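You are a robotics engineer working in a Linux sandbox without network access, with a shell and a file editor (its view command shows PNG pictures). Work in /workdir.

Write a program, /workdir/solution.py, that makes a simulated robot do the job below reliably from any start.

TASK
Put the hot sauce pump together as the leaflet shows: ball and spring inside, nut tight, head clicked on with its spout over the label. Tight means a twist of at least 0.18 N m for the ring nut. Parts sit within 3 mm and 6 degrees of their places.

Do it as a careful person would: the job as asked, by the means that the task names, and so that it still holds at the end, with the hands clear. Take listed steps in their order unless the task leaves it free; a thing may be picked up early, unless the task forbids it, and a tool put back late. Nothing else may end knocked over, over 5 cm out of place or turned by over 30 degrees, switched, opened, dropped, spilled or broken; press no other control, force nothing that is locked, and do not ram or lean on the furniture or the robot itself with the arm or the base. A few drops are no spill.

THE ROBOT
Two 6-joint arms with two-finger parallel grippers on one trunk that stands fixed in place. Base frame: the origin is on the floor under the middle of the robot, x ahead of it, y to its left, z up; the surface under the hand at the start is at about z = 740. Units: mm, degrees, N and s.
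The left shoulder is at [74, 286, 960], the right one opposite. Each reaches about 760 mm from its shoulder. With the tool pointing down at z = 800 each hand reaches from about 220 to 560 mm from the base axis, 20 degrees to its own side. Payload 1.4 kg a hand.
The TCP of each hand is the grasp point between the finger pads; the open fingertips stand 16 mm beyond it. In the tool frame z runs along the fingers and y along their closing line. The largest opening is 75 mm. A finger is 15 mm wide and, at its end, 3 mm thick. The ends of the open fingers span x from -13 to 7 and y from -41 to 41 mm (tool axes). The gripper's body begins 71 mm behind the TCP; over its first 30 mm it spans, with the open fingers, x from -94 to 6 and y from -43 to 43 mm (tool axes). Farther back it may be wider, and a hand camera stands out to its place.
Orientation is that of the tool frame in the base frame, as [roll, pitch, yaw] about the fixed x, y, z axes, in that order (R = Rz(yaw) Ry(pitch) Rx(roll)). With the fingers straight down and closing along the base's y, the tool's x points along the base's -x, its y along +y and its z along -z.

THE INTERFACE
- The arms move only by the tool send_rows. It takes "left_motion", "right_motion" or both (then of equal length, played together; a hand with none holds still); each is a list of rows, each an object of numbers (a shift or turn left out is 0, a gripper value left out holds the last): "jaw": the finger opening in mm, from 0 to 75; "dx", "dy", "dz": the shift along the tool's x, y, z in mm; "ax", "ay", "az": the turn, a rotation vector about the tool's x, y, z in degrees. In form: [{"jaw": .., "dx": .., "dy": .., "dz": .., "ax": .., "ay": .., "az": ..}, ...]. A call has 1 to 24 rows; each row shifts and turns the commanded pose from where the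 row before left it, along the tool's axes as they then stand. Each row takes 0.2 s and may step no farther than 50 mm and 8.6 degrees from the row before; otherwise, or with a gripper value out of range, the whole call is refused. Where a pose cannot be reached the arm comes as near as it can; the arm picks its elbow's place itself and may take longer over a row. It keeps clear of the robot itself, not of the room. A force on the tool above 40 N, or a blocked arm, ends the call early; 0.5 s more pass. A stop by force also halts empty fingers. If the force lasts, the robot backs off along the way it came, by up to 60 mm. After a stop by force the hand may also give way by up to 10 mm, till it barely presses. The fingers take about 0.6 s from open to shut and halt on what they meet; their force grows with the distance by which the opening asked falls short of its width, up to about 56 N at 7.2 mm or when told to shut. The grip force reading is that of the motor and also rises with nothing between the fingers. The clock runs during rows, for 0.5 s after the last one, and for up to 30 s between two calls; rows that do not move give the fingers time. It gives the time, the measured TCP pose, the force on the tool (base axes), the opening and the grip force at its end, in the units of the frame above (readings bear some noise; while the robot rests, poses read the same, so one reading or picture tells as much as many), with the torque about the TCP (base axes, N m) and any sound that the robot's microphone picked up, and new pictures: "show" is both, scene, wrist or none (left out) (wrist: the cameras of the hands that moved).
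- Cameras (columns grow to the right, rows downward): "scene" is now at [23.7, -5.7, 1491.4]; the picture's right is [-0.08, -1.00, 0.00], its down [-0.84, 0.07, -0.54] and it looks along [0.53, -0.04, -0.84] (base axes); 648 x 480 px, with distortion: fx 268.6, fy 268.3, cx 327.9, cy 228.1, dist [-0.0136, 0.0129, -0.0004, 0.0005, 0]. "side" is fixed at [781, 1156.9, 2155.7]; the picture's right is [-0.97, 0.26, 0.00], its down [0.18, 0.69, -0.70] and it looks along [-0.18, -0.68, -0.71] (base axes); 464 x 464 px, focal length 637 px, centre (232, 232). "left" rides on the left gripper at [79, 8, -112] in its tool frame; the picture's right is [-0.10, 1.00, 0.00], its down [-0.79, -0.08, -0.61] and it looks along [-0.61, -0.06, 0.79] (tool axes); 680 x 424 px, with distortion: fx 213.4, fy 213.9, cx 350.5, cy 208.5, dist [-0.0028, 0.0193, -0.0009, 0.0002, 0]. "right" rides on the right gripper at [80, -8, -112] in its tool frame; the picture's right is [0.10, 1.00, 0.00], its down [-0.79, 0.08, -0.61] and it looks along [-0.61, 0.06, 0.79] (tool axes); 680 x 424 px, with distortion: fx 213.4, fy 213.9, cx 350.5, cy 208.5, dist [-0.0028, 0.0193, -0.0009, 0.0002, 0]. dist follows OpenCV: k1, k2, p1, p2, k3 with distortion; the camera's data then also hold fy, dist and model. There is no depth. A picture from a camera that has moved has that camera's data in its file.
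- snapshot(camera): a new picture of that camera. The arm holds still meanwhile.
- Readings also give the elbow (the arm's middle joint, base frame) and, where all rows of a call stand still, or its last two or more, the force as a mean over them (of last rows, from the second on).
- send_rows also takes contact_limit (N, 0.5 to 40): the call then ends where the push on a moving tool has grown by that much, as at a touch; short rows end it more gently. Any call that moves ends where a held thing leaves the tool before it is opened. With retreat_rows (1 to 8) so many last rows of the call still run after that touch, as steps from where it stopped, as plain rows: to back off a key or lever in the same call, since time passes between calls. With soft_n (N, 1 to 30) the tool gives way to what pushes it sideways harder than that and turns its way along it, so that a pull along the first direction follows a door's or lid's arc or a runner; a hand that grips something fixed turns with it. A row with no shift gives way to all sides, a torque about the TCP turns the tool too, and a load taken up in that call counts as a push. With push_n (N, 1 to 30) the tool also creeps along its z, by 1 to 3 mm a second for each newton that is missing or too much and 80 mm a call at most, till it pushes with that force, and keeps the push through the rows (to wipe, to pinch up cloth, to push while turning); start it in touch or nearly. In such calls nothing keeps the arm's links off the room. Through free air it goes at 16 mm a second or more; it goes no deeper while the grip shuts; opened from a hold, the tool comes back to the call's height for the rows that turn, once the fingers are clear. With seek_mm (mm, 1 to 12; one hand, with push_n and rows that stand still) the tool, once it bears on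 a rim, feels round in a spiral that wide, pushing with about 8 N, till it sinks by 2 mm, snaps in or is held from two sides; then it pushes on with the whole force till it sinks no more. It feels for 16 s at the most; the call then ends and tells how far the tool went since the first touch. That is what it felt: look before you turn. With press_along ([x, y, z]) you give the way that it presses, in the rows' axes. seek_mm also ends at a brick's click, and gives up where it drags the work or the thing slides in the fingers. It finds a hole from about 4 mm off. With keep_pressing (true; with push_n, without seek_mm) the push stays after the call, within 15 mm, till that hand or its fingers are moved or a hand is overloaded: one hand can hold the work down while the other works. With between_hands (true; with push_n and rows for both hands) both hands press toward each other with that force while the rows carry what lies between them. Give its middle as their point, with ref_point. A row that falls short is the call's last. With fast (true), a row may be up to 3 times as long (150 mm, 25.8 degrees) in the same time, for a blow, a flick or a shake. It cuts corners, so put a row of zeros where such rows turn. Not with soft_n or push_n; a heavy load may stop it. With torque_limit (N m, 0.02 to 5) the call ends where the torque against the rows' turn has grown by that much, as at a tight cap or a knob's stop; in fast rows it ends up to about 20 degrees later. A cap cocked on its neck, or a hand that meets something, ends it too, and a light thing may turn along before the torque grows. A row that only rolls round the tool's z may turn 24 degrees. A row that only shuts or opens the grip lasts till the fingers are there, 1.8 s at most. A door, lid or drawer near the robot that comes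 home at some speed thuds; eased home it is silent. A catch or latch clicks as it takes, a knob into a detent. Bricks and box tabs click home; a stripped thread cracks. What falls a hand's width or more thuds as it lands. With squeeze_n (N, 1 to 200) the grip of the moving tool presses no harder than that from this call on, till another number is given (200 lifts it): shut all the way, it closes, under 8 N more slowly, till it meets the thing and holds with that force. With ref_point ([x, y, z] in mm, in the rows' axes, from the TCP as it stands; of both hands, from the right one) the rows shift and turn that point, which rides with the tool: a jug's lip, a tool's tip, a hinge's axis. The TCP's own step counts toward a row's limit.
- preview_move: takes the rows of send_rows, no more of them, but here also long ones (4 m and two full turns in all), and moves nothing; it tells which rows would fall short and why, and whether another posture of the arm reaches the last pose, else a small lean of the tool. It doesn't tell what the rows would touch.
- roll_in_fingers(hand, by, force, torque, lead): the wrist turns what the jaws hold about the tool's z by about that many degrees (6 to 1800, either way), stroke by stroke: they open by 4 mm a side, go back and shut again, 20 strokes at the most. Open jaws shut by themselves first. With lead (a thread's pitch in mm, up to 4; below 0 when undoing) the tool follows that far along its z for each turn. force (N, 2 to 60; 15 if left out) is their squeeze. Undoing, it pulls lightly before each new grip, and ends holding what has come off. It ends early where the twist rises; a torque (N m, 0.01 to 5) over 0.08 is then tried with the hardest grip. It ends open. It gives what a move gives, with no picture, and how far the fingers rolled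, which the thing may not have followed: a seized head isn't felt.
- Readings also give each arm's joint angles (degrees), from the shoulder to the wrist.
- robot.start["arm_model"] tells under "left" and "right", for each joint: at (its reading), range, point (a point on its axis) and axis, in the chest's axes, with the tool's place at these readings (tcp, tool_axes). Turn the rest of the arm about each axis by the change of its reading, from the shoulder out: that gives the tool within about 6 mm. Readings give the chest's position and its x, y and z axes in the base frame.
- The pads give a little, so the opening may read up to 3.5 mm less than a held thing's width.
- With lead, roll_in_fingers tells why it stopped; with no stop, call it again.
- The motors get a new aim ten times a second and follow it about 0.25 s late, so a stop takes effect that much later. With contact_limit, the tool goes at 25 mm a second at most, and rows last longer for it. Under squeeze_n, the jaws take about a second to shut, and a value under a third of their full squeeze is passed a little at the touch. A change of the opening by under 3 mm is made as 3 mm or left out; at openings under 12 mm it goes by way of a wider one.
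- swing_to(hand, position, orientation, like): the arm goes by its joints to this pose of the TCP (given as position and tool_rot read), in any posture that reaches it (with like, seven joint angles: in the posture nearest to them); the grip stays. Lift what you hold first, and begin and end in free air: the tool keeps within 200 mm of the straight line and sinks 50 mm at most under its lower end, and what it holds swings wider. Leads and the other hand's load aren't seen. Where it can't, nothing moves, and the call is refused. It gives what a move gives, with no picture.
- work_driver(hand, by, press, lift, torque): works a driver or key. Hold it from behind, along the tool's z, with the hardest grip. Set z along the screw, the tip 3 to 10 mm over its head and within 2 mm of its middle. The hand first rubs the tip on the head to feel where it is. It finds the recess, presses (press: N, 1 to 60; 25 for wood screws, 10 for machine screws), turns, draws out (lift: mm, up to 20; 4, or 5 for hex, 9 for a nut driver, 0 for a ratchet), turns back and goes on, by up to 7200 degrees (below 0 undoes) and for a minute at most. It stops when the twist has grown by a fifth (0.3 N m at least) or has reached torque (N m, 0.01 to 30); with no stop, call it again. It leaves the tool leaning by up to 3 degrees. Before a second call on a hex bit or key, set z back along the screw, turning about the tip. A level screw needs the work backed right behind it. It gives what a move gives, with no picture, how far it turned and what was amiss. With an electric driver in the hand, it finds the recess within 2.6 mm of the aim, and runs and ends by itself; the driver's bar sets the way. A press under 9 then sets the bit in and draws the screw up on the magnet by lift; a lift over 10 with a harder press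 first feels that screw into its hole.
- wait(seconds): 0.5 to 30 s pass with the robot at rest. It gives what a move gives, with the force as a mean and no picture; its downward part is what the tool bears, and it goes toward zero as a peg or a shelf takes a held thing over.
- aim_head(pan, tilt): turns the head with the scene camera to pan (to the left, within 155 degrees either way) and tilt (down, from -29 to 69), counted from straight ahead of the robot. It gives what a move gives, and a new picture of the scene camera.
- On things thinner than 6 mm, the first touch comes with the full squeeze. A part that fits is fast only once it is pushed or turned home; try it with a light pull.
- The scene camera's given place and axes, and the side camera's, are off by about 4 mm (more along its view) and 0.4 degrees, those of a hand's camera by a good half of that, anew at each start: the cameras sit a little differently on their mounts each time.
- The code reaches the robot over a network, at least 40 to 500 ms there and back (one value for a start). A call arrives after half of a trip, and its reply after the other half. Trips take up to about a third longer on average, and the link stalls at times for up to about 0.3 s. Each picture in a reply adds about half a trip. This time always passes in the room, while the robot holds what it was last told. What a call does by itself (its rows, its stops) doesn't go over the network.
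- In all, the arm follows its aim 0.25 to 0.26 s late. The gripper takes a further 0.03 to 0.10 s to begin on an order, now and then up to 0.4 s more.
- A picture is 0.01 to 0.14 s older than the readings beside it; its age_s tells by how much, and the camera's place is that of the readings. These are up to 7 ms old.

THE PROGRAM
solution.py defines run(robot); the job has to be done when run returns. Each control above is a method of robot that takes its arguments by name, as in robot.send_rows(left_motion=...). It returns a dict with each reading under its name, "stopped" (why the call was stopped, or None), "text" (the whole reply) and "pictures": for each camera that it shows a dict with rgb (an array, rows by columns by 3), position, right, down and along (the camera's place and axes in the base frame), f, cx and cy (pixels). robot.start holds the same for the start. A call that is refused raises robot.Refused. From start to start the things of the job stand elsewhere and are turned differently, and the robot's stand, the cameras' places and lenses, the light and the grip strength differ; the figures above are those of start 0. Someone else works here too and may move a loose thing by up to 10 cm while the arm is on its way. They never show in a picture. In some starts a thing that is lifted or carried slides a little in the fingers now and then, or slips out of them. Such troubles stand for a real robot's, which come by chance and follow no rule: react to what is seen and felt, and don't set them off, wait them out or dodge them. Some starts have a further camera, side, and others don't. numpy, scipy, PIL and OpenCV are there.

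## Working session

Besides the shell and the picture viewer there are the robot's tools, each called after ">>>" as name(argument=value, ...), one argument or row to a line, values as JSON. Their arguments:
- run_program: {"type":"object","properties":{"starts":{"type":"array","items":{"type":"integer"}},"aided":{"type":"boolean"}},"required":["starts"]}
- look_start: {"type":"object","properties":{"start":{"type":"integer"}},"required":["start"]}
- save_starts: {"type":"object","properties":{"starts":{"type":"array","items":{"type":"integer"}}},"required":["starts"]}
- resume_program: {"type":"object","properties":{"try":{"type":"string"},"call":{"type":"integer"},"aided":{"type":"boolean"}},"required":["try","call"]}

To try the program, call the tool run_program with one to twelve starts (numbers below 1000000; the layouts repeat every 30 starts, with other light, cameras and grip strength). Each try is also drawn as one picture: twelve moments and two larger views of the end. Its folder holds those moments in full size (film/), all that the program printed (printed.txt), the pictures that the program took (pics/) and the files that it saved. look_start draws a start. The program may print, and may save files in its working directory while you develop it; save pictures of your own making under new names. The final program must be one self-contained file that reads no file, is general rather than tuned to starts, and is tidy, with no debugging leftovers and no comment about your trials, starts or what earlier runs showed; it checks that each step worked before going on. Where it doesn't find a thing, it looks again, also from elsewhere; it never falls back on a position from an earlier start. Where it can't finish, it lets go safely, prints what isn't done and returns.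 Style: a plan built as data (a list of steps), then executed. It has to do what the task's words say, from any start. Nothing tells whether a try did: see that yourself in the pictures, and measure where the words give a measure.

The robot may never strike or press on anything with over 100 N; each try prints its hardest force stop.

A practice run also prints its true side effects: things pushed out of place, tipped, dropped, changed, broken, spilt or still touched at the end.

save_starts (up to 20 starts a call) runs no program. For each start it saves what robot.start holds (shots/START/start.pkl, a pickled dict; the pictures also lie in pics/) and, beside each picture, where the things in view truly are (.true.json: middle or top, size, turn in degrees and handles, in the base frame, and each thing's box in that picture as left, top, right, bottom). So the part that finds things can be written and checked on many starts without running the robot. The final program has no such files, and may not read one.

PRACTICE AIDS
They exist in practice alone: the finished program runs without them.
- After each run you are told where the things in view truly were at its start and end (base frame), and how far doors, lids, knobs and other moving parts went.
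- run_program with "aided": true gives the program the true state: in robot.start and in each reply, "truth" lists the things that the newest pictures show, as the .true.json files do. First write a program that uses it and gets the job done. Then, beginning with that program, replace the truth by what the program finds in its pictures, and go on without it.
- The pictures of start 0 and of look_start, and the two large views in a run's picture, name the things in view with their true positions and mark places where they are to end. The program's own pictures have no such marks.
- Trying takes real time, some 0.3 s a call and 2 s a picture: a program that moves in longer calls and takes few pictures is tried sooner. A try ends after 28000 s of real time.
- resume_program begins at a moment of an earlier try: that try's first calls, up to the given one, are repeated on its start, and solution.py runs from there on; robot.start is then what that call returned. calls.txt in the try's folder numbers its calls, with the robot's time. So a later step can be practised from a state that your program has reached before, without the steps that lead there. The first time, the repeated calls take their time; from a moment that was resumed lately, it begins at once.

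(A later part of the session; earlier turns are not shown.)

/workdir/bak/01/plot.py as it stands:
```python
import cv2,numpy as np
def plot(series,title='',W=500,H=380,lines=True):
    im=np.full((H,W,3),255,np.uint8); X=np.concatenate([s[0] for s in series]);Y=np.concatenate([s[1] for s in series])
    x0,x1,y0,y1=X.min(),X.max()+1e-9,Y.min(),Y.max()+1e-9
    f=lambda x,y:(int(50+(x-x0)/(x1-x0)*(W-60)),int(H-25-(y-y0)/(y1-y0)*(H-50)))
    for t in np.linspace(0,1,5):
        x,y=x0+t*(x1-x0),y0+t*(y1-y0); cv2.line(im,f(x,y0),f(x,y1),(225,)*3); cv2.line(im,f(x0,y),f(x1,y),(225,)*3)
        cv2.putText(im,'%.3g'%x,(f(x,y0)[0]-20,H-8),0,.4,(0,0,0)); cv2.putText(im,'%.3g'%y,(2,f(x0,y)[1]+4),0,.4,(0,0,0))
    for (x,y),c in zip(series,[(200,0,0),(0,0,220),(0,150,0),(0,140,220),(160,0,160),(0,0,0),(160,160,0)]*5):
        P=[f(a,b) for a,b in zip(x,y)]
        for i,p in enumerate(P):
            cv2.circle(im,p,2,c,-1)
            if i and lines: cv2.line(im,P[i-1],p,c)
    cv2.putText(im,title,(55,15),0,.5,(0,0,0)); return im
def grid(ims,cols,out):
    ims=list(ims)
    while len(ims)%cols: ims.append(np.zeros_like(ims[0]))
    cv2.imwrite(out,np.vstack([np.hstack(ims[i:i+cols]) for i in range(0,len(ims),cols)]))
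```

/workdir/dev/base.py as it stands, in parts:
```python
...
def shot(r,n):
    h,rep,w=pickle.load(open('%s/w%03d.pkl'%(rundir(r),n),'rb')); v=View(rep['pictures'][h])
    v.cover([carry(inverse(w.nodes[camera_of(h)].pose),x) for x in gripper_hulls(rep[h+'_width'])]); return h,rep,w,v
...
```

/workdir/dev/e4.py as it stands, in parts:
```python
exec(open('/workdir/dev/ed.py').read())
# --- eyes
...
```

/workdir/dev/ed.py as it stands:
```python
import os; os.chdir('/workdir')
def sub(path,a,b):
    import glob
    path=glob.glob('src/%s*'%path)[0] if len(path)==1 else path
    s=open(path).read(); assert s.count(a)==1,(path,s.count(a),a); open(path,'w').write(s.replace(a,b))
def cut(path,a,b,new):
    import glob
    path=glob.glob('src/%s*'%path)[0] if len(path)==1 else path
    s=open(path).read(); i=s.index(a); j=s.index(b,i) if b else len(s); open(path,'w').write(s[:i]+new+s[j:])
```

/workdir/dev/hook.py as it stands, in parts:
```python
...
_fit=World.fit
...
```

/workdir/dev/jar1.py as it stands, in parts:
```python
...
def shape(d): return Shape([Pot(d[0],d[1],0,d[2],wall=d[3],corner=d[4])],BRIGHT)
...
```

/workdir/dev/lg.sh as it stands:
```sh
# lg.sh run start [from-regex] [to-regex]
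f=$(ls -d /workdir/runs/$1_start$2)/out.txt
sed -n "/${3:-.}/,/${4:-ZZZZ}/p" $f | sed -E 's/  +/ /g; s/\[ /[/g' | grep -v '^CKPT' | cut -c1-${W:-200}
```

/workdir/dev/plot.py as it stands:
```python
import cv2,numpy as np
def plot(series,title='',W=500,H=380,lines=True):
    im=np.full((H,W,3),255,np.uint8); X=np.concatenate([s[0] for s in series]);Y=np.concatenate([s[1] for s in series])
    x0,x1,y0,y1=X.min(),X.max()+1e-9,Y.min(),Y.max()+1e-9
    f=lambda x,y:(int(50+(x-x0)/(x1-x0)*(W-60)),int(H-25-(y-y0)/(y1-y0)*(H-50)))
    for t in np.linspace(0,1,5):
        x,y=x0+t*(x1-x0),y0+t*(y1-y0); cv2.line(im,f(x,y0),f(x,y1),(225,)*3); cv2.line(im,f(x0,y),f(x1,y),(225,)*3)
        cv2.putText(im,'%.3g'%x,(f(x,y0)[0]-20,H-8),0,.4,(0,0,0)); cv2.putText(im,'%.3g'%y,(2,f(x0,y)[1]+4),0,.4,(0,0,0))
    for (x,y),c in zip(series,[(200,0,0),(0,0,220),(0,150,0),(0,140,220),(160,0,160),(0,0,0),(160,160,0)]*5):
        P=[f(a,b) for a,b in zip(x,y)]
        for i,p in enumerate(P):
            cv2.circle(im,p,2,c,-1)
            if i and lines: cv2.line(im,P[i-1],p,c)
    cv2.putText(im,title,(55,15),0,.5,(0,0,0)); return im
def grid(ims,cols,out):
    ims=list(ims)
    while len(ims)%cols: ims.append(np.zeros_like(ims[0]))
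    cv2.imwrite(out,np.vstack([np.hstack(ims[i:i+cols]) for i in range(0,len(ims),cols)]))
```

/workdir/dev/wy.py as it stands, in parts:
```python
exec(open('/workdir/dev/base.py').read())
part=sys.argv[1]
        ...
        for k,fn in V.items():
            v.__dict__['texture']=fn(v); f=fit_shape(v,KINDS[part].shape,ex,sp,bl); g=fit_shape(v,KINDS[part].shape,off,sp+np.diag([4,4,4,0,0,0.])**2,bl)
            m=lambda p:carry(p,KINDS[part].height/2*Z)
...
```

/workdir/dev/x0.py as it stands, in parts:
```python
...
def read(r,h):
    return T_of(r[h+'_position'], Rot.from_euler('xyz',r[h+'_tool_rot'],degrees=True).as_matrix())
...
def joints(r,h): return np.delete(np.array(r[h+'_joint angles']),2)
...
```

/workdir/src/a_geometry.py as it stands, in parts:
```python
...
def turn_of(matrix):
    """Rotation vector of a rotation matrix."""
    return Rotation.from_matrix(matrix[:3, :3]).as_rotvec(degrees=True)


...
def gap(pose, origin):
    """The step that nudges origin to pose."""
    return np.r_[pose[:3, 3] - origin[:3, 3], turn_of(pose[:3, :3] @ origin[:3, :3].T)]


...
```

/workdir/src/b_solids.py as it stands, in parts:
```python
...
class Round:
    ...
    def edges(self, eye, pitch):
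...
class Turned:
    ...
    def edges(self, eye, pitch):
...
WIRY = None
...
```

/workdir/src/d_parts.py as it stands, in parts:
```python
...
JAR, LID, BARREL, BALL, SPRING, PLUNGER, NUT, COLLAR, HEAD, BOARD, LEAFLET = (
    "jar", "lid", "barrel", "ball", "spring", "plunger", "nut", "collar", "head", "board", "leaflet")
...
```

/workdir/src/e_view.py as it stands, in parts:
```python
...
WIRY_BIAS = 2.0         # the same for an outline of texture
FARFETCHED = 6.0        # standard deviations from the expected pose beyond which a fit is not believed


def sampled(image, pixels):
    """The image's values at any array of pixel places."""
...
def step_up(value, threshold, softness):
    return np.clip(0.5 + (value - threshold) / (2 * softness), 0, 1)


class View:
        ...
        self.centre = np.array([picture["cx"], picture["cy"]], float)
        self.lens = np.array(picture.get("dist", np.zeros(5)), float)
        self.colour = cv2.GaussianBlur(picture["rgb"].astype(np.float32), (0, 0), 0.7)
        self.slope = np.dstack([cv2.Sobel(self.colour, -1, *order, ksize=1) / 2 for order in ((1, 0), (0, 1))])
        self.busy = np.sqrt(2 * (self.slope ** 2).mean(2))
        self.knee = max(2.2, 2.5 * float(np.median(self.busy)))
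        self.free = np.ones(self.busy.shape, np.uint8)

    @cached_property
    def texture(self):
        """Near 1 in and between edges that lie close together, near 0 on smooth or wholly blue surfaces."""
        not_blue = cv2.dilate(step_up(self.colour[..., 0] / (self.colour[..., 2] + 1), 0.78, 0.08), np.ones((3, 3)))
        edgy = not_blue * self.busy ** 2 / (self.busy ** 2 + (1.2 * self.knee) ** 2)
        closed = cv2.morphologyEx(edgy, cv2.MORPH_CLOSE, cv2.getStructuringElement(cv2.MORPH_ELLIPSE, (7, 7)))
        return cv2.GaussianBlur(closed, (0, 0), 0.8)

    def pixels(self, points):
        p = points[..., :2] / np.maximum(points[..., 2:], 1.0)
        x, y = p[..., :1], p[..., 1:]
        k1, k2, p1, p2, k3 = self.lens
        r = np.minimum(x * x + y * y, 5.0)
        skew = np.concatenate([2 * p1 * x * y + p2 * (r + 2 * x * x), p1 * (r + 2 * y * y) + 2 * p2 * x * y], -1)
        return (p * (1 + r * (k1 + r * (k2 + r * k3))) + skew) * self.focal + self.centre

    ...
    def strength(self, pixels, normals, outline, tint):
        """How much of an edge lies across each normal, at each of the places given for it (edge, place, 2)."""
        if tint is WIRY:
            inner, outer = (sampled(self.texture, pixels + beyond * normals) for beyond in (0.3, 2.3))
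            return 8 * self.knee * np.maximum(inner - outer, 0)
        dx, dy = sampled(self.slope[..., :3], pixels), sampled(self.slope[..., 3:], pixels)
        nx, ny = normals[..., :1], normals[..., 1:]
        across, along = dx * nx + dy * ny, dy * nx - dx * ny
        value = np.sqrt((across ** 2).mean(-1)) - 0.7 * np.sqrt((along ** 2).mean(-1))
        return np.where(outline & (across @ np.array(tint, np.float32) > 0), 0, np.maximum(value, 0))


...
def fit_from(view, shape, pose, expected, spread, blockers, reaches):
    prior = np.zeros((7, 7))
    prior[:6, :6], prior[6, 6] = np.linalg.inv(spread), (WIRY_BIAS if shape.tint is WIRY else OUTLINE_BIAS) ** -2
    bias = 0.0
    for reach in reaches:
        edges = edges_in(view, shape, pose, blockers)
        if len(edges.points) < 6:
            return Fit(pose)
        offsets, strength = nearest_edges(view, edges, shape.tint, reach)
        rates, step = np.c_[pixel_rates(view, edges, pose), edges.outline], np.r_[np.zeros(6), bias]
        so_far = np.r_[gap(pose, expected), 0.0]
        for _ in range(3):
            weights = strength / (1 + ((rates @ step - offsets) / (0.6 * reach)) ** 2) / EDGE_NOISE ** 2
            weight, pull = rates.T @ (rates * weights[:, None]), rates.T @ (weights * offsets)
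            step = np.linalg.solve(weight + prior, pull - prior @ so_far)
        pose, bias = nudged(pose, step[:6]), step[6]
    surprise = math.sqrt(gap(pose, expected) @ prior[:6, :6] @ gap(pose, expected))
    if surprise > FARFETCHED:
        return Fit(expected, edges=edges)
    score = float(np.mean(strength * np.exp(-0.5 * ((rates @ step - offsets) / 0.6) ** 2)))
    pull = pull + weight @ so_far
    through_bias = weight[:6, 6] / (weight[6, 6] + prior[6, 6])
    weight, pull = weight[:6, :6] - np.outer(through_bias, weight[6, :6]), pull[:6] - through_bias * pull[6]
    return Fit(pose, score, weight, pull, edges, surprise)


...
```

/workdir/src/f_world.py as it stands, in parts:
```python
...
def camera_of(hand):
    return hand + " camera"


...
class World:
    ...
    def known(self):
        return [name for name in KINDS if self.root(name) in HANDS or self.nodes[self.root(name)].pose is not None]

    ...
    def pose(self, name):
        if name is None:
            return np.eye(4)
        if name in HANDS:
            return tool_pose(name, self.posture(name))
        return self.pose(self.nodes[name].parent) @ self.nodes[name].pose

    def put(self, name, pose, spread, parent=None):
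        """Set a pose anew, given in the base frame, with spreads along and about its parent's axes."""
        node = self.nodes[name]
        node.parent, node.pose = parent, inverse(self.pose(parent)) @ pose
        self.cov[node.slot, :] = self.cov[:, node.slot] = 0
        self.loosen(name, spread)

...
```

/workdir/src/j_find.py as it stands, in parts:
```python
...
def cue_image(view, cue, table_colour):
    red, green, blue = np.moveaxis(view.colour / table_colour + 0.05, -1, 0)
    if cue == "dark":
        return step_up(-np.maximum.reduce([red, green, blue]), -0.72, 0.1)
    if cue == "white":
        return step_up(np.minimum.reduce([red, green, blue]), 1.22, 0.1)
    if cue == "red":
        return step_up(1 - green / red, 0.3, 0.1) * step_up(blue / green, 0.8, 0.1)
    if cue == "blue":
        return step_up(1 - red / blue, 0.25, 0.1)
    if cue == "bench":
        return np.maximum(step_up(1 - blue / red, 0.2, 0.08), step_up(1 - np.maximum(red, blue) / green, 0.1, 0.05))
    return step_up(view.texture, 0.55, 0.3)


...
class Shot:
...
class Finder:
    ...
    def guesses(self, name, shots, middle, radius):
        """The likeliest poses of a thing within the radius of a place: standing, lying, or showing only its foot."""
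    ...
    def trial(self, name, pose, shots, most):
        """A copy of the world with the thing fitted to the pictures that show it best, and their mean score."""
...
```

```bash
cd /workdir; python - <<'E'
exec(open('/workdir/dev/ed.py').read())
cut('e',"    @cached_property\n    def texture","    def pixels",'''    def texture(self, contrast):
        """Near 1 in and between edges of this contrast that lie close together, near 0 on smooth or blue surfaces."""
        not_blue = cv2.dilate(step_up(self.colour[..., 0] / (self.colour[..., 2] + 1), 0.78, 0.08), np.ones((3, 3)))
        edgy = not_blue * self.busy ** 2 / (self.busy ** 2 + (contrast * self.knee) ** 2)
        closed = cv2.morphologyEx(edgy, cv2.MORPH_CLOSE, cv2.getStructuringElement(cv2.MORPH_ELLIPSE, (7, 7)))
        return cv2.GaussianBlur(closed, (0, 0), 0.8)

    @cached_property
    def wiry(self):
        return self.texture(2.5)

''')
sub('e',"sampled(self.texture, pixels","sampled(self.wiry, pixels")
sub('j',"step_up(view.texture, 0.55","step_up(view.texture(1.2), 0.55")
sub('e',"""    score = float(np.mean(strength * np.exp(-0.5 * ((rates @ step - offsets) / 0.6) ** 2)))""",
"""    score = float(np.mean(strength * np.exp(-0.5 * ((rates @ step - offsets) / (WT if shape.tint is WIRY else 0.6)) ** 2)))""")
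sub('e',"FARFETCHED = 6.0 ","WT=0.6\nFARFETCHED = 6.0 ")
s=open('dev/wy.py').read()
i=s.index("V={"); j=s.index("rows={}")
s=s[:i]+"V={'%s %s'%(k,t):(k,t) for k in (2.5,) for t in (.6,.8,1.0,1.3)}\n"+s[j:]
s=s.replace("v.__dict__['texture']=fn(v);","v.__dict__['wiry']=v.texture(fn[0]); WT=fn[1];")
open('dev/wy.py','w').write(s)
E
export OMP_NUM_THREADS=1; (timeout 560 python dev/wy.py ball > /tmp/b.txt 2>&1 &); timeout 560 python dev/wy.py spring; sleep 5; cat /tmp/b.txt
```

```text
near 123
  2.5 0.6   score [0.31 0.36 0.42 0.49 0.67] false [0.16 0.38 0.51] shift [1.12 2.87]
  2.5 0.8   score [0.37 0.42 0.48 0.55 0.73] false [0.18 0.41 0.54] shift [1.12 2.92]
  2.5 1.0   score [0.41 0.46 0.53 0.6  0.77] false [0.2  0.44 0.57] shift [1.12 2.92]
  2.5 1.3   score [0.45 0.5  0.57 0.65 0.8 ] false [0.22 0.48 0.61] shift [1.12 2.92]
held 117
  2.5 0.6   score [0.05 0.16 0.31 0.55 0.69] false [0.13 0.33 0.49] shift [0.96 2.13]
  2.5 0.8   score [0.05 0.18 0.33 0.59 0.75] false [0.14 0.35 0.52] shift [0.96 2.13]
  2.5 1.0   score [0.06 0.21 0.35 0.63 0.78] false [0.15 0.36 0.54] shift [0.96 2.13]
  2.5 1.3   score [0.08 0.22 0.37 0.67 0.81] false [0.17 0.38 0.56] shift [0.96 2.1 ]
far 41
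  2.5 0.6   score [0.41 0.52 0.57 0.62 0.69] false [0.14 0.33 0.39] shift [1.32 3.2 ]
  2.5 0.8   score [0.49 0.6  0.62 0.68 0.76] false [0.16 0.36 0.42] shift [1.32 3.2 ]
  2.5 1.0   score [0.55 0.64 0.66 0.72 0.8 ] false [0.18 0.37 0.45] shift [1.32 3.2 ]
  2.5 1.3   score [0.6  0.67 0.7  0.76 0.82] false [0.2  0.38 0.49] shift [1.32 3.2 ]
far 17
  2.5 0.6   score [0.   0.2  0.37 0.54 0.75] false [0.   0.26 0.3 ] shift [1.5  3.32]
  2.5 0.8   score [0.   0.21 0.44 0.61 0.8 ] false [0.   0.28 0.33] shift [1.5  3.32]
  2.5 1.0   score [0.   0.21 0.5  0.64 0.84] false [0.   0.29 0.36] shift [1.5  3.32]
  2.5 1.3   score [0.   0.21 0.56 0.65 0.86] false [0.   0.31 0.4 ] shift [1.5  3.32]
near 83
  2.5 0.6   score [0.31 0.41 0.5  0.63 0.76] false [0.01 0.33 0.65] shift [2.58 5.34]
  2.5 0.8   score [0.4  0.46 0.54 0.7  0.81] false [0.01 0.39 0.73] shift [2.58 5.34]
  2.5 1.0   score [0.46 0.52 0.58 0.74 0.85] false [0.01 0.43 0.78] shift [2.58 5.34]
  2.5 1.3   score [0.51 0.57 0.62 0.78 0.88] false [0.01 0.47 0.81] shift [2.58 5.34]
held 70
  2.5 0.6   score [0.36 0.52 0.57 0.64 0.8 ] false [0.1  0.29 0.44] shift [0.62 1.29]
  2.5 0.8   score [0.41 0.54 0.61 0.69 0.84] false [0.12 0.32 0.48] shift [0.62 1.29]
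  2.5 1.0   score [0.43 0.56 0.64 0.72 0.86] false [0.12 0.35 0.51] shift [0.62 1.29]
  2.5 1.3   score [0.46 0.56 0.67 0.74 0.88] false [0.14 0.39 0.54] shift [0.62 1.29]
```

```bash
cd /workdir; python - <<'E'
exec(open('/workdir/dev/ed.py').read())
sub('e',"WT=0.6\n","")
sub('e',"(WT if shape.tint is WIRY else 0.6)","(0.9 if shape.tint is WIRY else 0.6)")
E
W=210 bash dev/lg.sh 029 54 '===== bring' '===== drop the ball' | grep -v 'pick miss\|set down' | head -150
```

```text
===== bring the jar within reach
 [34 134s] jar path [[571.5191966903998, -99.89527731482421], [571.5191966903998, 50.10472268517579], [301.5191966903998, 50.10472268517579]] ['lid']
 [34 134s] relay lid left 15.472217311378943 [370. 330.] 0.0
 shifted jar 0.55->0.62 [0.39 -1.62 -1.25 0.02 1.67 -2.07]
 pic 25 l lid 0.65 board 0.53 jar 0.55 head 0.76 collar 0.84
 pic 26 l lid 0.64 board 0.59 jar 0.62 head 0.77 collar 0.81
 pic 27 l lid 0.61 board 0.67 head 0.77 collar 0.84
 pic 28 l lid 0.64 board 0.68 head 0.79 collar 0.85
 pic 29 l lid 0.64 board 0.66 head 0.79 collar 0.86
 pic 30 l lid 0.62 board 0.67 head 0.78 collar 0.85
 [47 180s] grip 40.9 53.3
 pic 31 l lid 0.63 board 0.55 jar 0.55 head 0.77 collar 0.85
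 after pick lid [458, 94] z[765, 797] yaw-85.0 tilt1
 pic 32 l lid 0.65 head 0.80
 pic 33 l lid 0.66 head 0.79
 pic 34 l lid 0.65 head 0.77
 pic 35 l lid 0.66 head 0.79
 after set_down lid [364, 331] z[740, 770] yaw-59.0 tilt0
 [56 206s] jar path [[571.0372418417197, -100.09540982647202], [571.0372418417197, 49.90459017352798], [301.0372418417197, 49.90459017352798]] []
 [56 206s] drag left 9.99705148779328 [-6.6 73.5 106.71] 45.0 [571.04 49.9 ]
 pic 36 l jar 0.64
 pic 37 l jar 0.43
 pic 38 l jar 0.51
 pic 39 l 
 [66 235s] grip 4.0 53.1
 [67 239s] dragged [-1.36 11.31 0.54 0.63 1.11 0.38] [0. 0. 0.] [4.2, -10.7, -0.3]
 [68 242s] dragged [-2.56 7.76 1.73 0.19 0.88 -0.07] [-1.36 11.31 0.54] [5.1, -11.0, 0.3]
 [69 244s] dragged [-2.7 3.91 1.03 -0.21 0.5 -0.46] [-3.93 19.08 2.26] [3.0, -11.7, 0.3]
 [70 248s] dragged [-1.53 0.77 1.54 -0.69 0.15 -0.94] [-6.63 22.99 3.3 ] [1.2, -12.3, 0.1]
 pic 40 l jar 0.50 collar 0.87
 after drag_jar jar [566, 50] z[740, 853] yaw-18.0 tilt0
 [74 257s] jar path [[567.7998537540097, 42.950131314731344], [297.79985375400975, 57.950131314731344]] []
 [74 257s] drag left 13.016371851058281 [16.25 73.5 108.26] 29.999999999999996 [297.8 57.95]
 pic 41 l jar 0.54 collar 0.87
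 pic 42 l jar 0.52 collar 0.85
 pic 43 l jar 0.47 collar 0.86
 pic 44 l jar 0.49 collar 0.83
 pic 45 l jar 0.49 collar 0.84
 [84 286s] grip 4.0 53.1
 [85 290s] dragged [-20.76 -6.88 -3.75 1.14 3.86 -4.12] [0. 0. 0.] [10.6, -0.5, -1.5]
 [86 293s] dragged [-22.71 -10.95 -12.88 1.08 4.05 -5.97] [-20.76 -6.88 -3.75] [12.0, 2.9, 2.3]
 STOPPED send_rows stopped in row 13 (left hand): the arm was blocked; the commanded pose is now the measured one
 !! TROUBLE the left arm stopped: stopped in row 13 (left hand): the arm was blocked; the commanded pose is now the measured one @ play < ease < drag_jar < fetch_jar < carry_out
 shifted jar 0.30->0.60 [1.09 6.07 18.31 -1.06 -0.4 0.12]
 pic 46 l jar 0.60 head 0.89 collar 0.75
 after drag_jar jar [483, 37] z[740, 853] yaw-17.0 tilt0
 [92 307s] jar path [[484.8752779681481, 30.561385008959668], [304.8752779681481, 60.56138500895967]] []
 [92 307s] drag right 7.497254712016176 [-53.5 -18.06 109.38] 14.999999999999998 [304.88 60.56]
 pic 47 r jar 0.70 head 0.85
 pic 48 r jar 0.67 head 0.80
 pic 49 r jar 0.62 head 0.79
 [102 335s] grip 4.0 52.9
 [103 338s] dragged [-20.16 0.22 0.19 -0.27 3.58 0.16] [0. 0. 0.] [12.0, 0.8, -0.2]
 [104 341s] dragged [-13.77 -1.71 -0.4 -0.02 2.52 1.38] [-20.16 0.22 0.19] [11.4, 1.0, -0.7]
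 [105 344s] dragged [-1.49 -1.83 -0.64 0.26 0.4 0.2 ] [-33.93 -1.48 -0.2 ] [11.8, 1.9, 1.3]
 [106 347s] dragged [3.73 -1.49 -1. 0.16 -0.88 0.46] [-35.43 -3.32 -0.84] [12.5, 2.8, 2.0]
 [107 350s] dragged [-2.38 0.05 -1.3 0.65 0.6 0.8 ] [-31.7 -4.81 -1.85] [11.2, 0.8, 1.4]
 pic 50 r jar 0.75
 after drag_jar jar [316, 59] z[740, 853] yaw-19.0 tilt0
 [111 360s] jar path [[316.9266840624712, 55.411417353108014], [316.9266840624712, 55.411417353108014]] []
 TRUTH jar [316, 59] z[740, 853] yaw-19.0 tilt0 cpu 10
===== put the lid on the jar
 [111 360s] fit lid left 16.59634577538108 0.0
 pic 51 l lid 0.06 jar 0.69 head 0.87
 pic 52 l lid 0.04 jar 0.62 head 0.83
 pic 53 l lid 0.06 head 0.67
 !! TROUBLE the lid is not where it was @ give_lost < expect < close_on < pick < install
 after pick lid [405, 380] z[740, 770] yaw-59.0 tilt0
put the lid on the jar: the lid is not where it was
 recover; truth: lid [405, 380] z[740, 770] yaw-59.0 tilt0 | jar [316, 59] z[740, 853] yaw-19.0 tilt0 | nut [428, -421] z[740, 761] yaw-85.0 tilt0 | head [465, 237] z[740, 769] yaw140.0 tilt0 | collar [612, 213
 pic 54 l head 0.64
 pic 55 l head 0.77
 pic 56 l head 0.73
 pic 57 l head 0.84
 pic 58 l head 0.74 collar 0.74
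 shifted head 0.64->0.72 [0.59 -0.02 -2.41 -0.11 -0.49 0.55]
 pic 59 l jar 0.58 head 0.72
 [129 411s] found lid [(412 376 740 m0.92 s0.67)]
 [129 411s] fit lid left 16.489721433775106 0.0
 pic 60 l lid 0.59 head 0.80 collar 0.81
 pic 61 l lid 0.55 head 0.82 collar 0.79
 pic 62 l lid 0.54 head 0.85 collar 0.79
 [137 432s] grip 40.9 52.4
 pic 63 l lid 0.64 head 0.83 collar 0.80
 after pick lid [404, 379] z[770, 802] yaw-58.0 tilt1
 pic 64 l lid 0.50 board 0.57
 pic 65 l lid 0.57
 [143 451s] brought 138 [-0.41 0.81 -1.26 0.12 0.28 -0.04]
 !! TROUBLE the jar is not where it was @ insert < install < fit < carry_out < carry_out < run
put the lid on the jar: the jar is not where it was
 recover; truth: lid [315, 56] z[874, 906] yaw161.0 tilt1 | jar [316, 59] z[740, 853] yaw-19.0 tilt0 | nut [428, -421] z[740, 761] yaw-85.0 tilt0 | head [465, 237] z[740, 769] yaw140.0 tilt0 | collar [612, 213]
 pic 66 l lid 0.54
 shifted lid 0.00->0.63 [-0.12 -1.24 -0.81 -0.33 -2.57 3.19]
 pic 67 l lid 0.63 head 0.82
 pic 68 l lid 0.64 head 0.79
 pic 69 l lid 0.64 head 0.78
 pic 70 l lid 0.65 head 0.83
 after set_down lid [364, 361] z[740, 770] yaw-89.0 tilt0
 pic 71 l lid 0.62 head 0.75
 pic 72 l head 0.69 collar 0.92
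 pic 73 l board 0.62 head 0.74 barrel 0.52
 pic 74 r board 0.70 spring 0.56
 pic 75 r 
 [165 512s] found jar [(316 56 739 m0.62 s0.67)]
 [165 512s] label vote -0.6711509312344895
 [165 512s] fit lid left 15.84062209131461 0.0
 pic 76 l lid 0.65 head 0.84
 pic 77 l lid 0.60 head 0.81
 pic 78 l lid 0.60 head 0.80 collar 0.67
 [175 540s] grip 40.0 53.1
 pic 79 l lid 0.62 head 0.84 collar 0.85
 after pick lid [362, 360] z[771, 802] yaw-89.0 tilt0
 pic 80 l lid 0.00 board 0.69 jar 0.65
 shifted lid 0.00->0.56 [-0.15 -7.59 7.37 -0.05 -0.32 0.12]
 pic 81 l lid 0.56 head 0.59
 pic 82 l lid 0.56
 [184 567s] brought 138 [0.63 0.05 -1.06 -0.09 0.21 0.28]
 !! TROUBLE the jar is not where it was @ insert < install < fit < carry_out < carry_out < run
put the lid on the jar: the jar is not where it was
 recover; truth: lid [316, 58] z[874, 906] yaw162.0 tilt0 | jar [316, 59] z[740, 853] yaw-19.0 tilt0 | nut [428, -421] z[740, 761] yaw-85.0 tilt0 | head [465, 237] z[740, 769] yaw140.0 tilt0 | collar [612, 213]
 pic 83 l lid 0.57
 pic 84 l lid 0.62 head 0.84 collar 0.78
 pic 85 l lid 0.63 head 0.82 collar 0.70
 pic 86 l lid 0.61 head 0.82 collar 0.71
 pic 87 l lid 0.63 head 0.83
 after set_down lid [364, 362] z[740, 770] yaw-89.0 tilt0
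 pic 88 l lid 0.63 head 0.74
 pic 89 l head 0.70 collar 0.91
 pic 90 l board 0.63 head 0.77 barrel 0.54
 pic 91 l 
 pic 92 l board 0.63 barrel 0.56
 [203 622s] found jar [(315 56 739 m0.65 s0.50)]
 pic 93 l head 0.72 collar 0.71
 pic 94 l board 0.50
 pic 95 l board 0.59
 pic 96 r head 0.06
 [210 645s] found jar [(317 56 739 m0.65 s0.34)]
 pic 97 l lid 0.73
 pic 98 l lid 0.67
 pic 99 l lid 0.70 head 0.64
 pic 100 l lid 0.64 head 0.66
 pic 101 l head 0.72 collar 0.66
 pic 102 l head 0.85 collar 0.65
 pic 103 l board 0.64 head 0.72 barrel 0.52
 pic 104 l board 0.61 head 0.43 barrel 0.56
 pic 105 r nut 0.84 barrel 0.72 ball 0.63
 pic 106 r board 0.60 nut 0.79 barrel 0.77 plunger 0.48 ball 0.64
 pic 107 r board 0.59 nut 0.58 barrel 0.74 plunger 0.64 spring 0.57 ball 0.65
 pic 108 r board 0.63 nut 0.89 barrel 0.75 plunger 0.64 ball 0.56
 pic 109 r board 0.69 nut 0.71 barrel 0.77 plunger 0.56 spring 0.39
```

```bash
cd /workdir; W=210 bash dev/lg.sh 029 89 '===== bring' '===== put the lid' | grep -v 'pick miss\|set down\| pic \|shifted' | sed -E 's/(\.[0-9])[0-9]+/\1/g' | head -130
```

```text
===== bring the jar within reach
 [30 93s] jar path [[718.9, 11.1], [718.9, 71.1], [283.9, 71.1]] ['lid', 'head', 'barrel', 'ball']
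 [30 93s] relay lid left 21.6 [400. 330.] 29.9
 [42 127s] grip 41.0 59.1
 after pick lid [612, 186] z[760, 794] yaw2.0 tilt2
 after set_down lid [411, 322] z[740, 770] yaw29.0 tilt0
 [51 154s] jar path [[718.1, 12.3], [718.1, 72.3], [283.1, 72.3]] ['head', 'barrel', 'ball']
 [51 154s] relay head left 17.1 [340. 210.] 0.0
 [60 181s] grip 36.9 58.7
 after pick head [370, 200] z[773, 802] yaw-134.0 tilt0
 after set_down head [307, 202] z[740, 769] yaw-92.0 tilt0
 [69 204s] jar path [[718.1, 12.4], [718.1, 72.4], [283.1, 72.4]] ['head', 'barrel', 'ball']
 [69 204s] relay head left 13.6 [340. 210.] 0.0
 [78 226s] grip 36.9 59.3
 after pick head [308, 202] z[776, 805] yaw-92.0 tilt0
 after set_down head [307, 202] z[740, 769] yaw-92.0 tilt0
 [87 248s] jar path [[718.2, 12.5], [718.2, 72.5], [283.2, 72.5]] ['head', 'barrel', 'ball']
 [87 248s] relay head left 13.6 [340. 210.] 0.0
 [96 270s] grip 36.9 59.1
 after pick head [306, 202] z[775, 804] yaw-92.0 tilt0
 after set_down head [307, 202] z[740, 769] yaw-91.0 tilt0
 [105 292s] jar path [[718.2, 12.5], [718.2, 72.5], [283.2, 72.5]] ['head', 'barrel', 'ball']
 [105 292s] relay head left 13.6 [340. 210.] 0.0
 [113 310s] grip 36.9 58.7
 after pick head [305, 203] z[774, 804] yaw-91.0 tilt0
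 after set_down head [309, 202] z[740, 769] yaw-92.0 tilt0
 [122 331s] jar path [[718.3, 12.5], [718.3, 72.5], [283.3, 72.5]] ['head', 'barrel', 'ball']
 [122 331s] relay head left 13.6 [340. 210.] 0.0
 [130 349s] grip 36.9 59.2
 after pick head [306, 203] z[772, 802] yaw-92.0 tilt1
 after set_down head [306, 204] z[740, 769] yaw-91.0 tilt0
 [139 371s] jar path [[718.3, 12.4], [718.3, 72.4], [283.3, 72.4]] ['head', 'barrel', 'ball']
 [139 371s] relay head left 13.6 [340. 210.] 0.0
 [148 393s] grip 36.9 59.1
 after pick head [305, 205] z[773, 803] yaw-91.0 tilt0
 after set_down head [307, 202] z[740, 769] yaw-92.0 tilt0
 [157 414s] jar path [[718.3, 12.5], [718.3, 72.5], [283.3, 72.5]] ['head', 'barrel', 'ball']
 [157 414s] relay head left 13.6 [340. 210.] 0.0
 [165 432s] grip 36.9 58.7
 after pick head [306, 203] z[774, 803] yaw-92.0 tilt0
 after set_down head [307, 203] z[740, 769] yaw-92.0 tilt0
 [174 453s] jar path [[718.4, 12.5], [718.4, 72.5], [283.4, 72.5]] ['head', 'barrel', 'ball']
 [174 453s] relay head left 13.6 [340. 210.] 0.0
 [182 471s] grip 36.9 58.5
 after pick head [305, 203] z[773, 802] yaw-92.0 tilt0
 after set_down head [307, 204] z[740, 769] yaw-91.0 tilt0
 [191 492s] jar path [[718.4, 12.4], [718.4, 72.4], [283.4, 72.4]] ['head', 'barrel', 'ball']
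 [191 492s] relay head left 13.6 [340. 210.] 0.0
 [200 514s] grip 36.9 58.5
 after pick head [305, 205] z[772, 802] yaw-91.0 tilt0
 after set_down head [308, 201] z[740, 769] yaw-92.0 tilt0
 [209 536s] jar path [[718.5, 12.5], [718.5, 72.5], [283.5, 72.5]] ['head', 'barrel', 'ball']
 [209 536s] relay head left 13.6 [340. 210.] 0.0
 [217 553s] grip 36.9 59.0
 after pick head [306, 201] z[773, 803] yaw-92.0 tilt0
 after set_down head [306, 203] z[740, 769] yaw-91.0 tilt0
 [226 575s] jar path [[718.5, 12.5], [718.5, 72.5], [283.5, 72.5]] ['head', 'barrel', 'ball']
 [226 575s] relay head left 13.6 [340. 210.] 0.0
 [234 593s] grip 36.9 59.0
 after pick head [306, 203] z[774, 803] yaw-91.0 tilt0
 after set_down head [307, 204] z[740, 769] yaw-90.0 tilt0
 !! TROUBLE the jar does not come within reach @ fetch_jar < carry_out < carry_out < run < run < <module>
bring the jar within reach: the jar does not come within reach
 recover; truth: lid [411, 322] z[740, 770] yaw29.0 tilt0 | jar [719, -1] z[740, 853] yaw6.0 tilt0 | nut [609, -277] z[740, 761] yaw68.0 tilt0 | head [307, 204] z[740, 769] yaw-90.0 tilt0 | collar [507, 229] z[
 [247 620s] jar path [[718.5, 12.4], [718.5, 72.4], [283.5, 72.4]] ['head', 'barrel', 'ball']
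 [247 620s] relay head left 13.6 [340. 210.] 0.0
 [255 639s] grip 36.9 58.8
 after pick head [307, 203] z[774, 803] yaw-90.0 tilt0
 after set_down head [307, 204] z[740, 769] yaw-90.0 tilt0
 [264 660s] jar path [[718.5, 12.4], [718.5, 72.4], [283.5, 72.4]] ['head', 'barrel', 'ball']
 [264 660s] relay head left 13.6 [340. 210.] 0.0
 [272 678s] grip 36.9 58.8
 after pick head [306, 204] z[774, 803] yaw-90.0 tilt0
 after set_down head [308, 203] z[740, 769] yaw-91.0 tilt0
 [281 700s] jar path [[718.6, 12.3], [718.6, 72.3], [283.6, 72.3]] ['head', 'barrel', 'ball']
 [281 700s] relay head left 13.6 [340. 210.] 0.0
 [289 718s] grip 36.9 58.2
 after pick head [308, 203] z[775, 804] yaw-91.0 tilt0
 after set_down head [307, 204] z[740, 769] yaw-90.0 tilt0
 [298 739s] jar path [[718.6, 12.3], [718.6, 72.3], [283.6, 72.3]] ['barrel', 'ball']
 [298 739s] relay barrel left 16.4 [280. -90.] 9.9
 [306 759s] grip 36.9 34.9
 after pick barrel [478, 174] z[773, 877] yaw28.0 tilt1
 after set_down barrel [283, -87] z[740, 844] yaw-19.0 tilt0
 [316 786s] jar path [[718.6, 12.0], [718.6, 72.0], [283.6, 72.0]] ['ball']
 [316 786s] relay ball left 38.3 [340. -300.] 49.9
 [327 820s] grip 12.5 19.0
 after pick ball [714, 111] z[773, 789] yaw-132.0 tilt9
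 after set_down ball [345, -313] z[739, 755] yaw-151.0 tilt9
 [338 853s] jar path [[718.9, 10.8], [718.9, 70.8], [283.9, 70.8]] []
 [338 853s] drag left 16.8 [13.5 73.5 104.1] 65.0 [718.9 70.8]
 !! TROUBLE there is no free way for the left arm @ route < travel < go_to < close_on < drag_jar
 after drag_jar jar [719, -1] z[740, 853] yaw6.0 tilt0
bring the jar within reach: there is no free way for the left arm
 recover; truth: lid [411, 322] z[740, 770] yaw29.0 tilt0 | jar [719, -1] z[740, 853] yaw6.0 tilt0 | nut [609, -277] z[740, 761] yaw68.0 tilt0 | head [307, 204] z[740, 769] yaw-90.0 tilt0 | collar [507, 229] z[
 [343 862s] jar path [[718.2, 10.7], [718.2, 70.7], [283.2, 70.7]] []
 [343 862s] drag left 16.8 [13.5 73.5 104.1] 65.0 [718.2 70.7]
 [355 894s] grip 3.8 59.0
 [356 896s] dragged [0.0 16.3 1.5 -0.1 0.9 1.1] [0. 0. 0.] [5.9, -10.7, 0.6]
 [357 899s] dragged [-3.5 -0.5 1.5 -0.8 0.6 -0.5] [0.0 16.3 1.5] [6.2, -11.8, 0.3]
 after drag_jar jar [723, 45] z[740, 853] yaw4.0 tilt0
 [363 916s] jar path [[717.2, 60.7], [297.2, 60.7]] []
 [363 916s] drag left 25.5 [-7.3 73.5 105.5 ] 55.0 [402.2 60.7]
 [373 939s] grip 3.8 59.4
 [374 942s] dragged [-9.4 -0.9 -0.9 0.0 2.5 -0.9] [0. 0. 0.] [11.5, -3.5, -0.9]
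 [375 945s] dragged [-8.1 -5.5 -1.2 -0.1 1.9 -2.0] [-9.4 -0.9 -0.9] [11.8, -1.1, -0.9]
 [376 948s] dragged [-7.6 -5.2 -2.3 -0.0 1.9 -1.9] [-17.6 -6.4 -2.1] [12.0, 0.4, -0.8]
 [377 950s] dragged [-7.8 -0. -5.9 -0. 2.2 -1.3] [-25.2 -11.6 -4.4] [12.9, -0.3, 1.3]
 [378 953s] dragged [-1.0 2.7 -6.1 0.0 1. -0.7] [-33.0 -11.6 -10.4] [9.9, -0.7, 5.3]
 [379 956s] dragged [0.6 3.7 -6.2 0.1 0.8 0.1] [-34.1 -8.9 -16.6] [6.4, 0.6, 7.9]
 [380 959s] dragged [0.2 0.5 -4.7 -0.1 0.6 -0.2] [-33.4 -5.2 -22.9] [7.5, -0.6, 9.7]
 [381 961s] dragged [-3.7 0.9 -6.1 0.0 0.8 0.6] [-33.1 -4.7 -27.6] [7.3, 2.3, 9.8]
 after drag_jar jar [461, 61] z[740, 853] yaw4.0 tilt0
 [387 979s] jar path [[450.6, 68.4], [285.6, 68.4]] []
 [387 979s] drag left 6.5 [-53.5 1.3 110. ] 0.0 [285.6 68.4]
 [395 999s] grip 3.8 58.6
 [396 1003s] dragged [-19.8 4.1 0.9 0.5 4.0 0.8] [0. 0. 0.] [11.2, -3.2, -0.3]
 [397 1006s] dragged [-10.5 2.8 0.1 0.2 2.4 -0.5] [-19.8 4.1 0.9] [12.0, -3.0, 0.2]
 [398 1009s] dragged [-1.8 1.0 -1.1 -0.3 0.5 -0.6] [-30.4 6.9 1.0] [11.1, -3.1, 1.0]
 [399 1011s] dragged [-4.2 -2.1 -1.5 -0.7 -0.1 -1.4] [-32.3 8.0 -0.0] [10.5, -2.4, 0.8]
 after drag_jar jar [300, 71] z[740, 853] yaw6.0 tilt0
 [403 1020s] jar path [[294.3, 76.2], [294.3, 76.2]] []
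 TRUTH jar [300, 71] z[740, 853] yaw6.0 tilt0 cpu 56
===== put the lid on the jar
```

```bash
cd /workdir; python - <<'E'
exec(open('/workdir/dev/base.py').read())
w0=shot('029:54',65)[2]; J=w0.pose(JAR); ims=[]
for n in (64,65,80,88,89,90,91,92,93,94,95,96):
    h,rep,w,v=shot('029:54',n); w.put(JAR,J,(3,3,.15,.1,.1,2)); f=_fit(w,v,h,JAR)
    im=(255*(v.colour[:,:,::-1]/255.)**.75).astype(np.uint8).copy()
    if f.edges is not None:
        for p in f.edges.pixels: cv2.circle(im,tuple((p*8).astype(int)),6,(0,255,0),-1,cv2.LINE_AA,3)
    im=im[::-1,::-1].copy(); cv2.putText(im,'%d %.2f sh %.2f'%(n,f.score,f.edges.share if f.edges else 0),(5,25),0,.8,(0,255,255),2); ims.append(im)
cv2.imwrite('v/a.png',cv2.resize(np.vstack([np.hstack(ims[i:i+3]) for i in range(0,12,3)]),None,fx=.85,fy=.85,interpolation=cv2.INTER_AREA))
E
```

```text
(no output)
```

View /workdir/v/a.png

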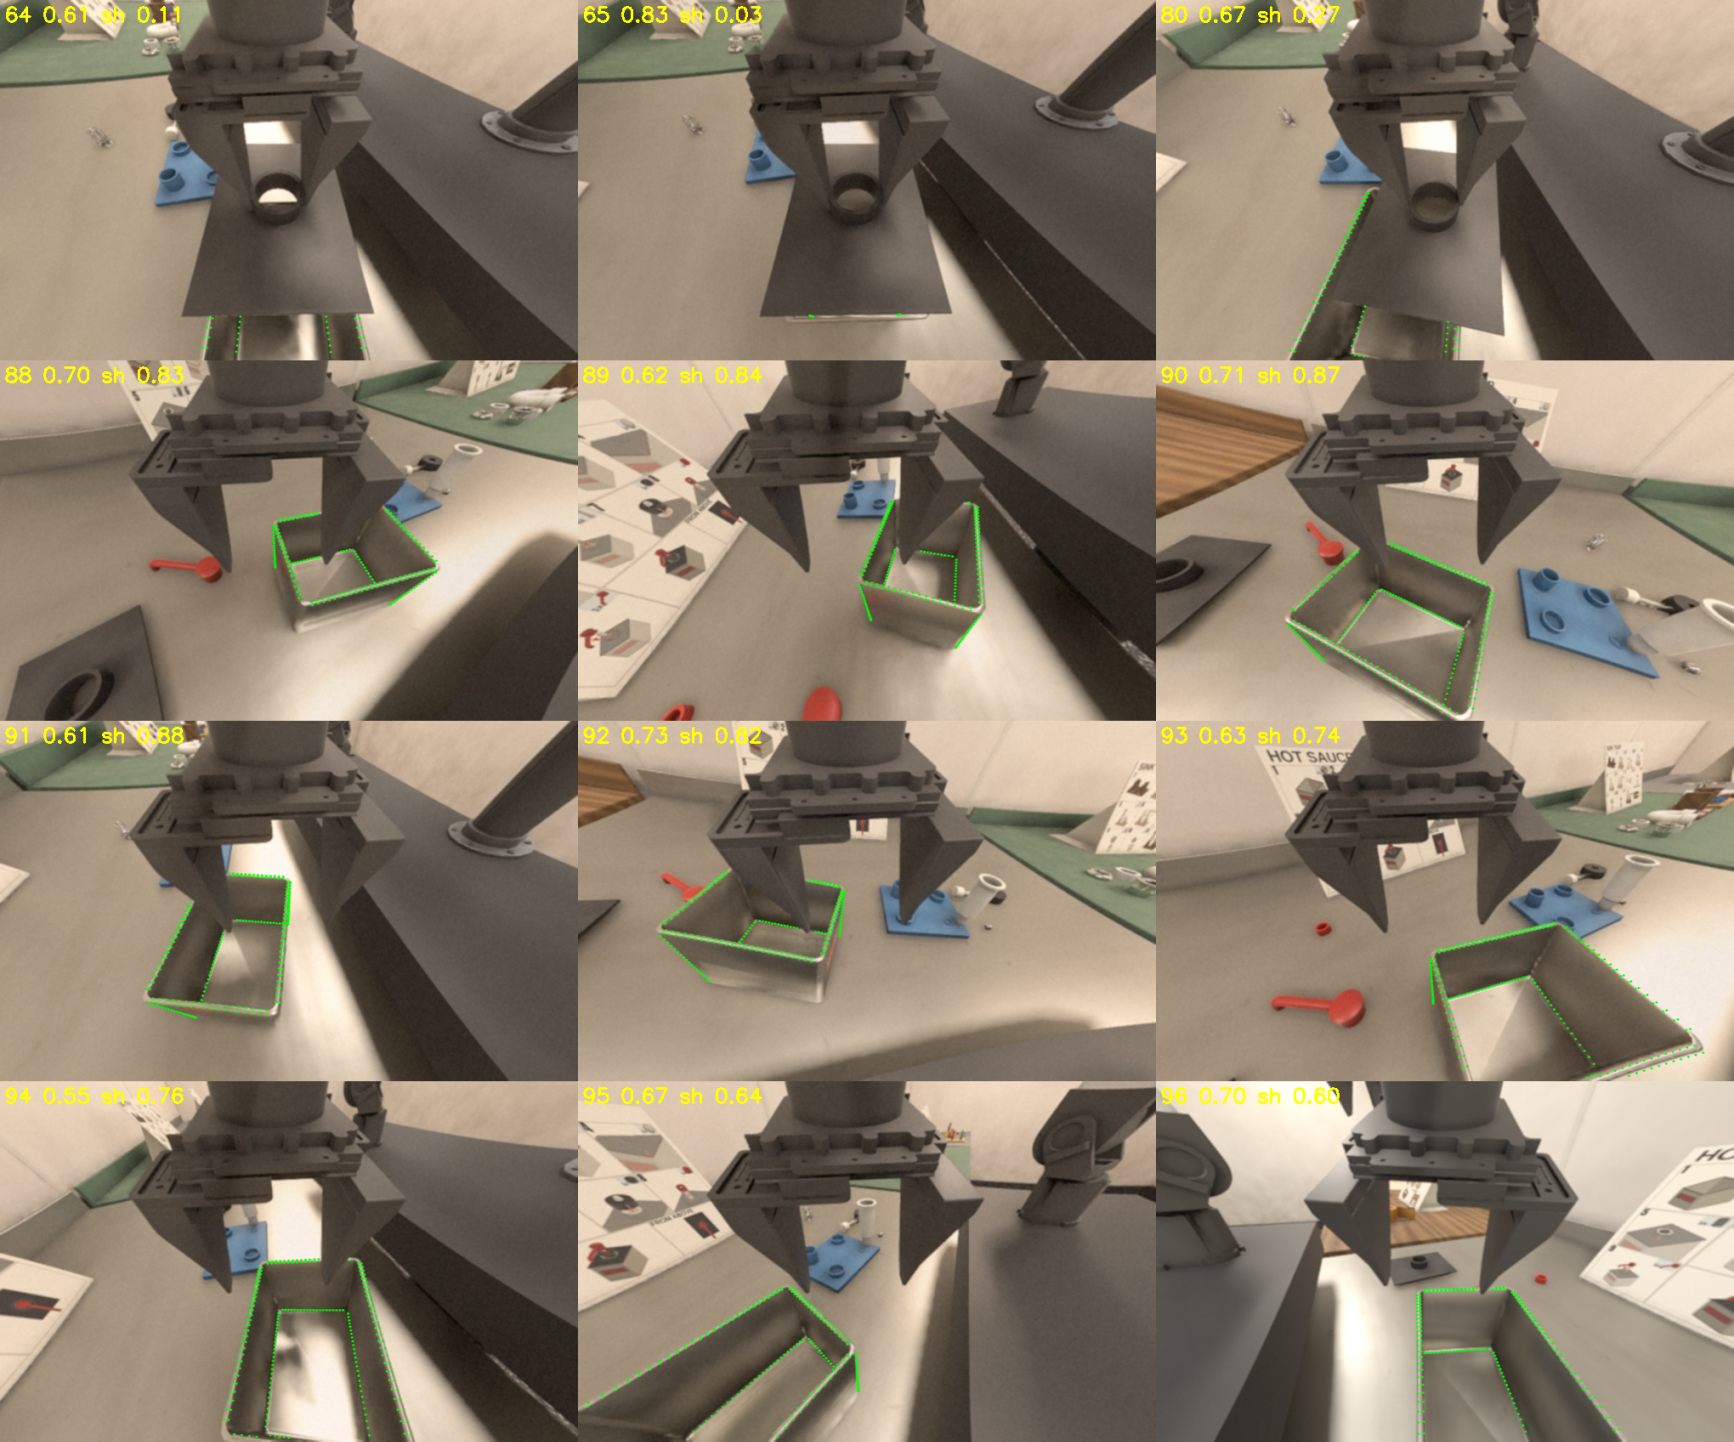

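```bash
cd /workdir; cat > /tmp/q.py <<'E'
exec(open('/workdir/dev/base.py').read())
shots=[]
for n in range(88,97):
    h,rep,w,v=shot('029:54',n); shots.append(Shot(h,w.joints[h],v))
F=Finder(w); print(w.known())
def ff(self,view,hand,name,shape=None):
    f=_fit(self,view,hand,name,shape); print('     ',[88+i for i,s in enumerate(shots) if s.view is view],'%.2f'%f.score,'sur %.1f'%f.surprise,gap(self.pose(camera_of(hand))@f.pose,self.pose(name))); return f
World.fit=ff
for S in (shots[:5],shots):
    for g in F.guesses(JAR,S,np.array([316,56,740.]),170):
        print(g,turn_of(g.pose)); s,w2=F.trial(JAR,g.pose,S,4); print('  ->',s,turn_of(w2.pose(JAR)))
E
python /tmp/q.py
```

```text
['lid', 'board', 'leaflet', 'nut', 'head', 'collar', 'barrel', 'plunger', 'spring', 'ball']
(313 57 740 m0.66 s0.00) [  0.    0.  157.5]
      [90] 0.71 sur 2.3 [ 2.48 -0.07 -1.41  0.58 -0.02  3.33]
      [91] 0.00 sur 0.0 [ 0.  0.  0. -0.  0.  0.]
      [89] 0.61 sur 5.0 [-2.32 -0.92 -0.99 -0.49  0.83 -0.95]
      [88] 0.69 sur 2.8 [-0.79  1.73  0.41 -0.34  0.04  0.1 ]
  -> 0.4890012054623401 [  0.06   0.05 160.38]
(316 57 740 m0.65 s0.00) [  0.    0.  157.5]
      [90] 0.71 sur 2.3 [-0.52 -0.07 -1.41  0.58 -0.02  3.33]
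      [91] 0.00 sur 0.0 [ 0.  0.  0.  0. -0. -0.]
      [94] 0.00 sur 0.0 [-0.  0.  0. -0.  0. -0.]
      [93] 0.59 sur 5.7 [-1.01  2.78 -0.38 -0.35  1.09 -0.36]
  -> 0.33550556483700794 [  0.1   -0.   160.64]
```

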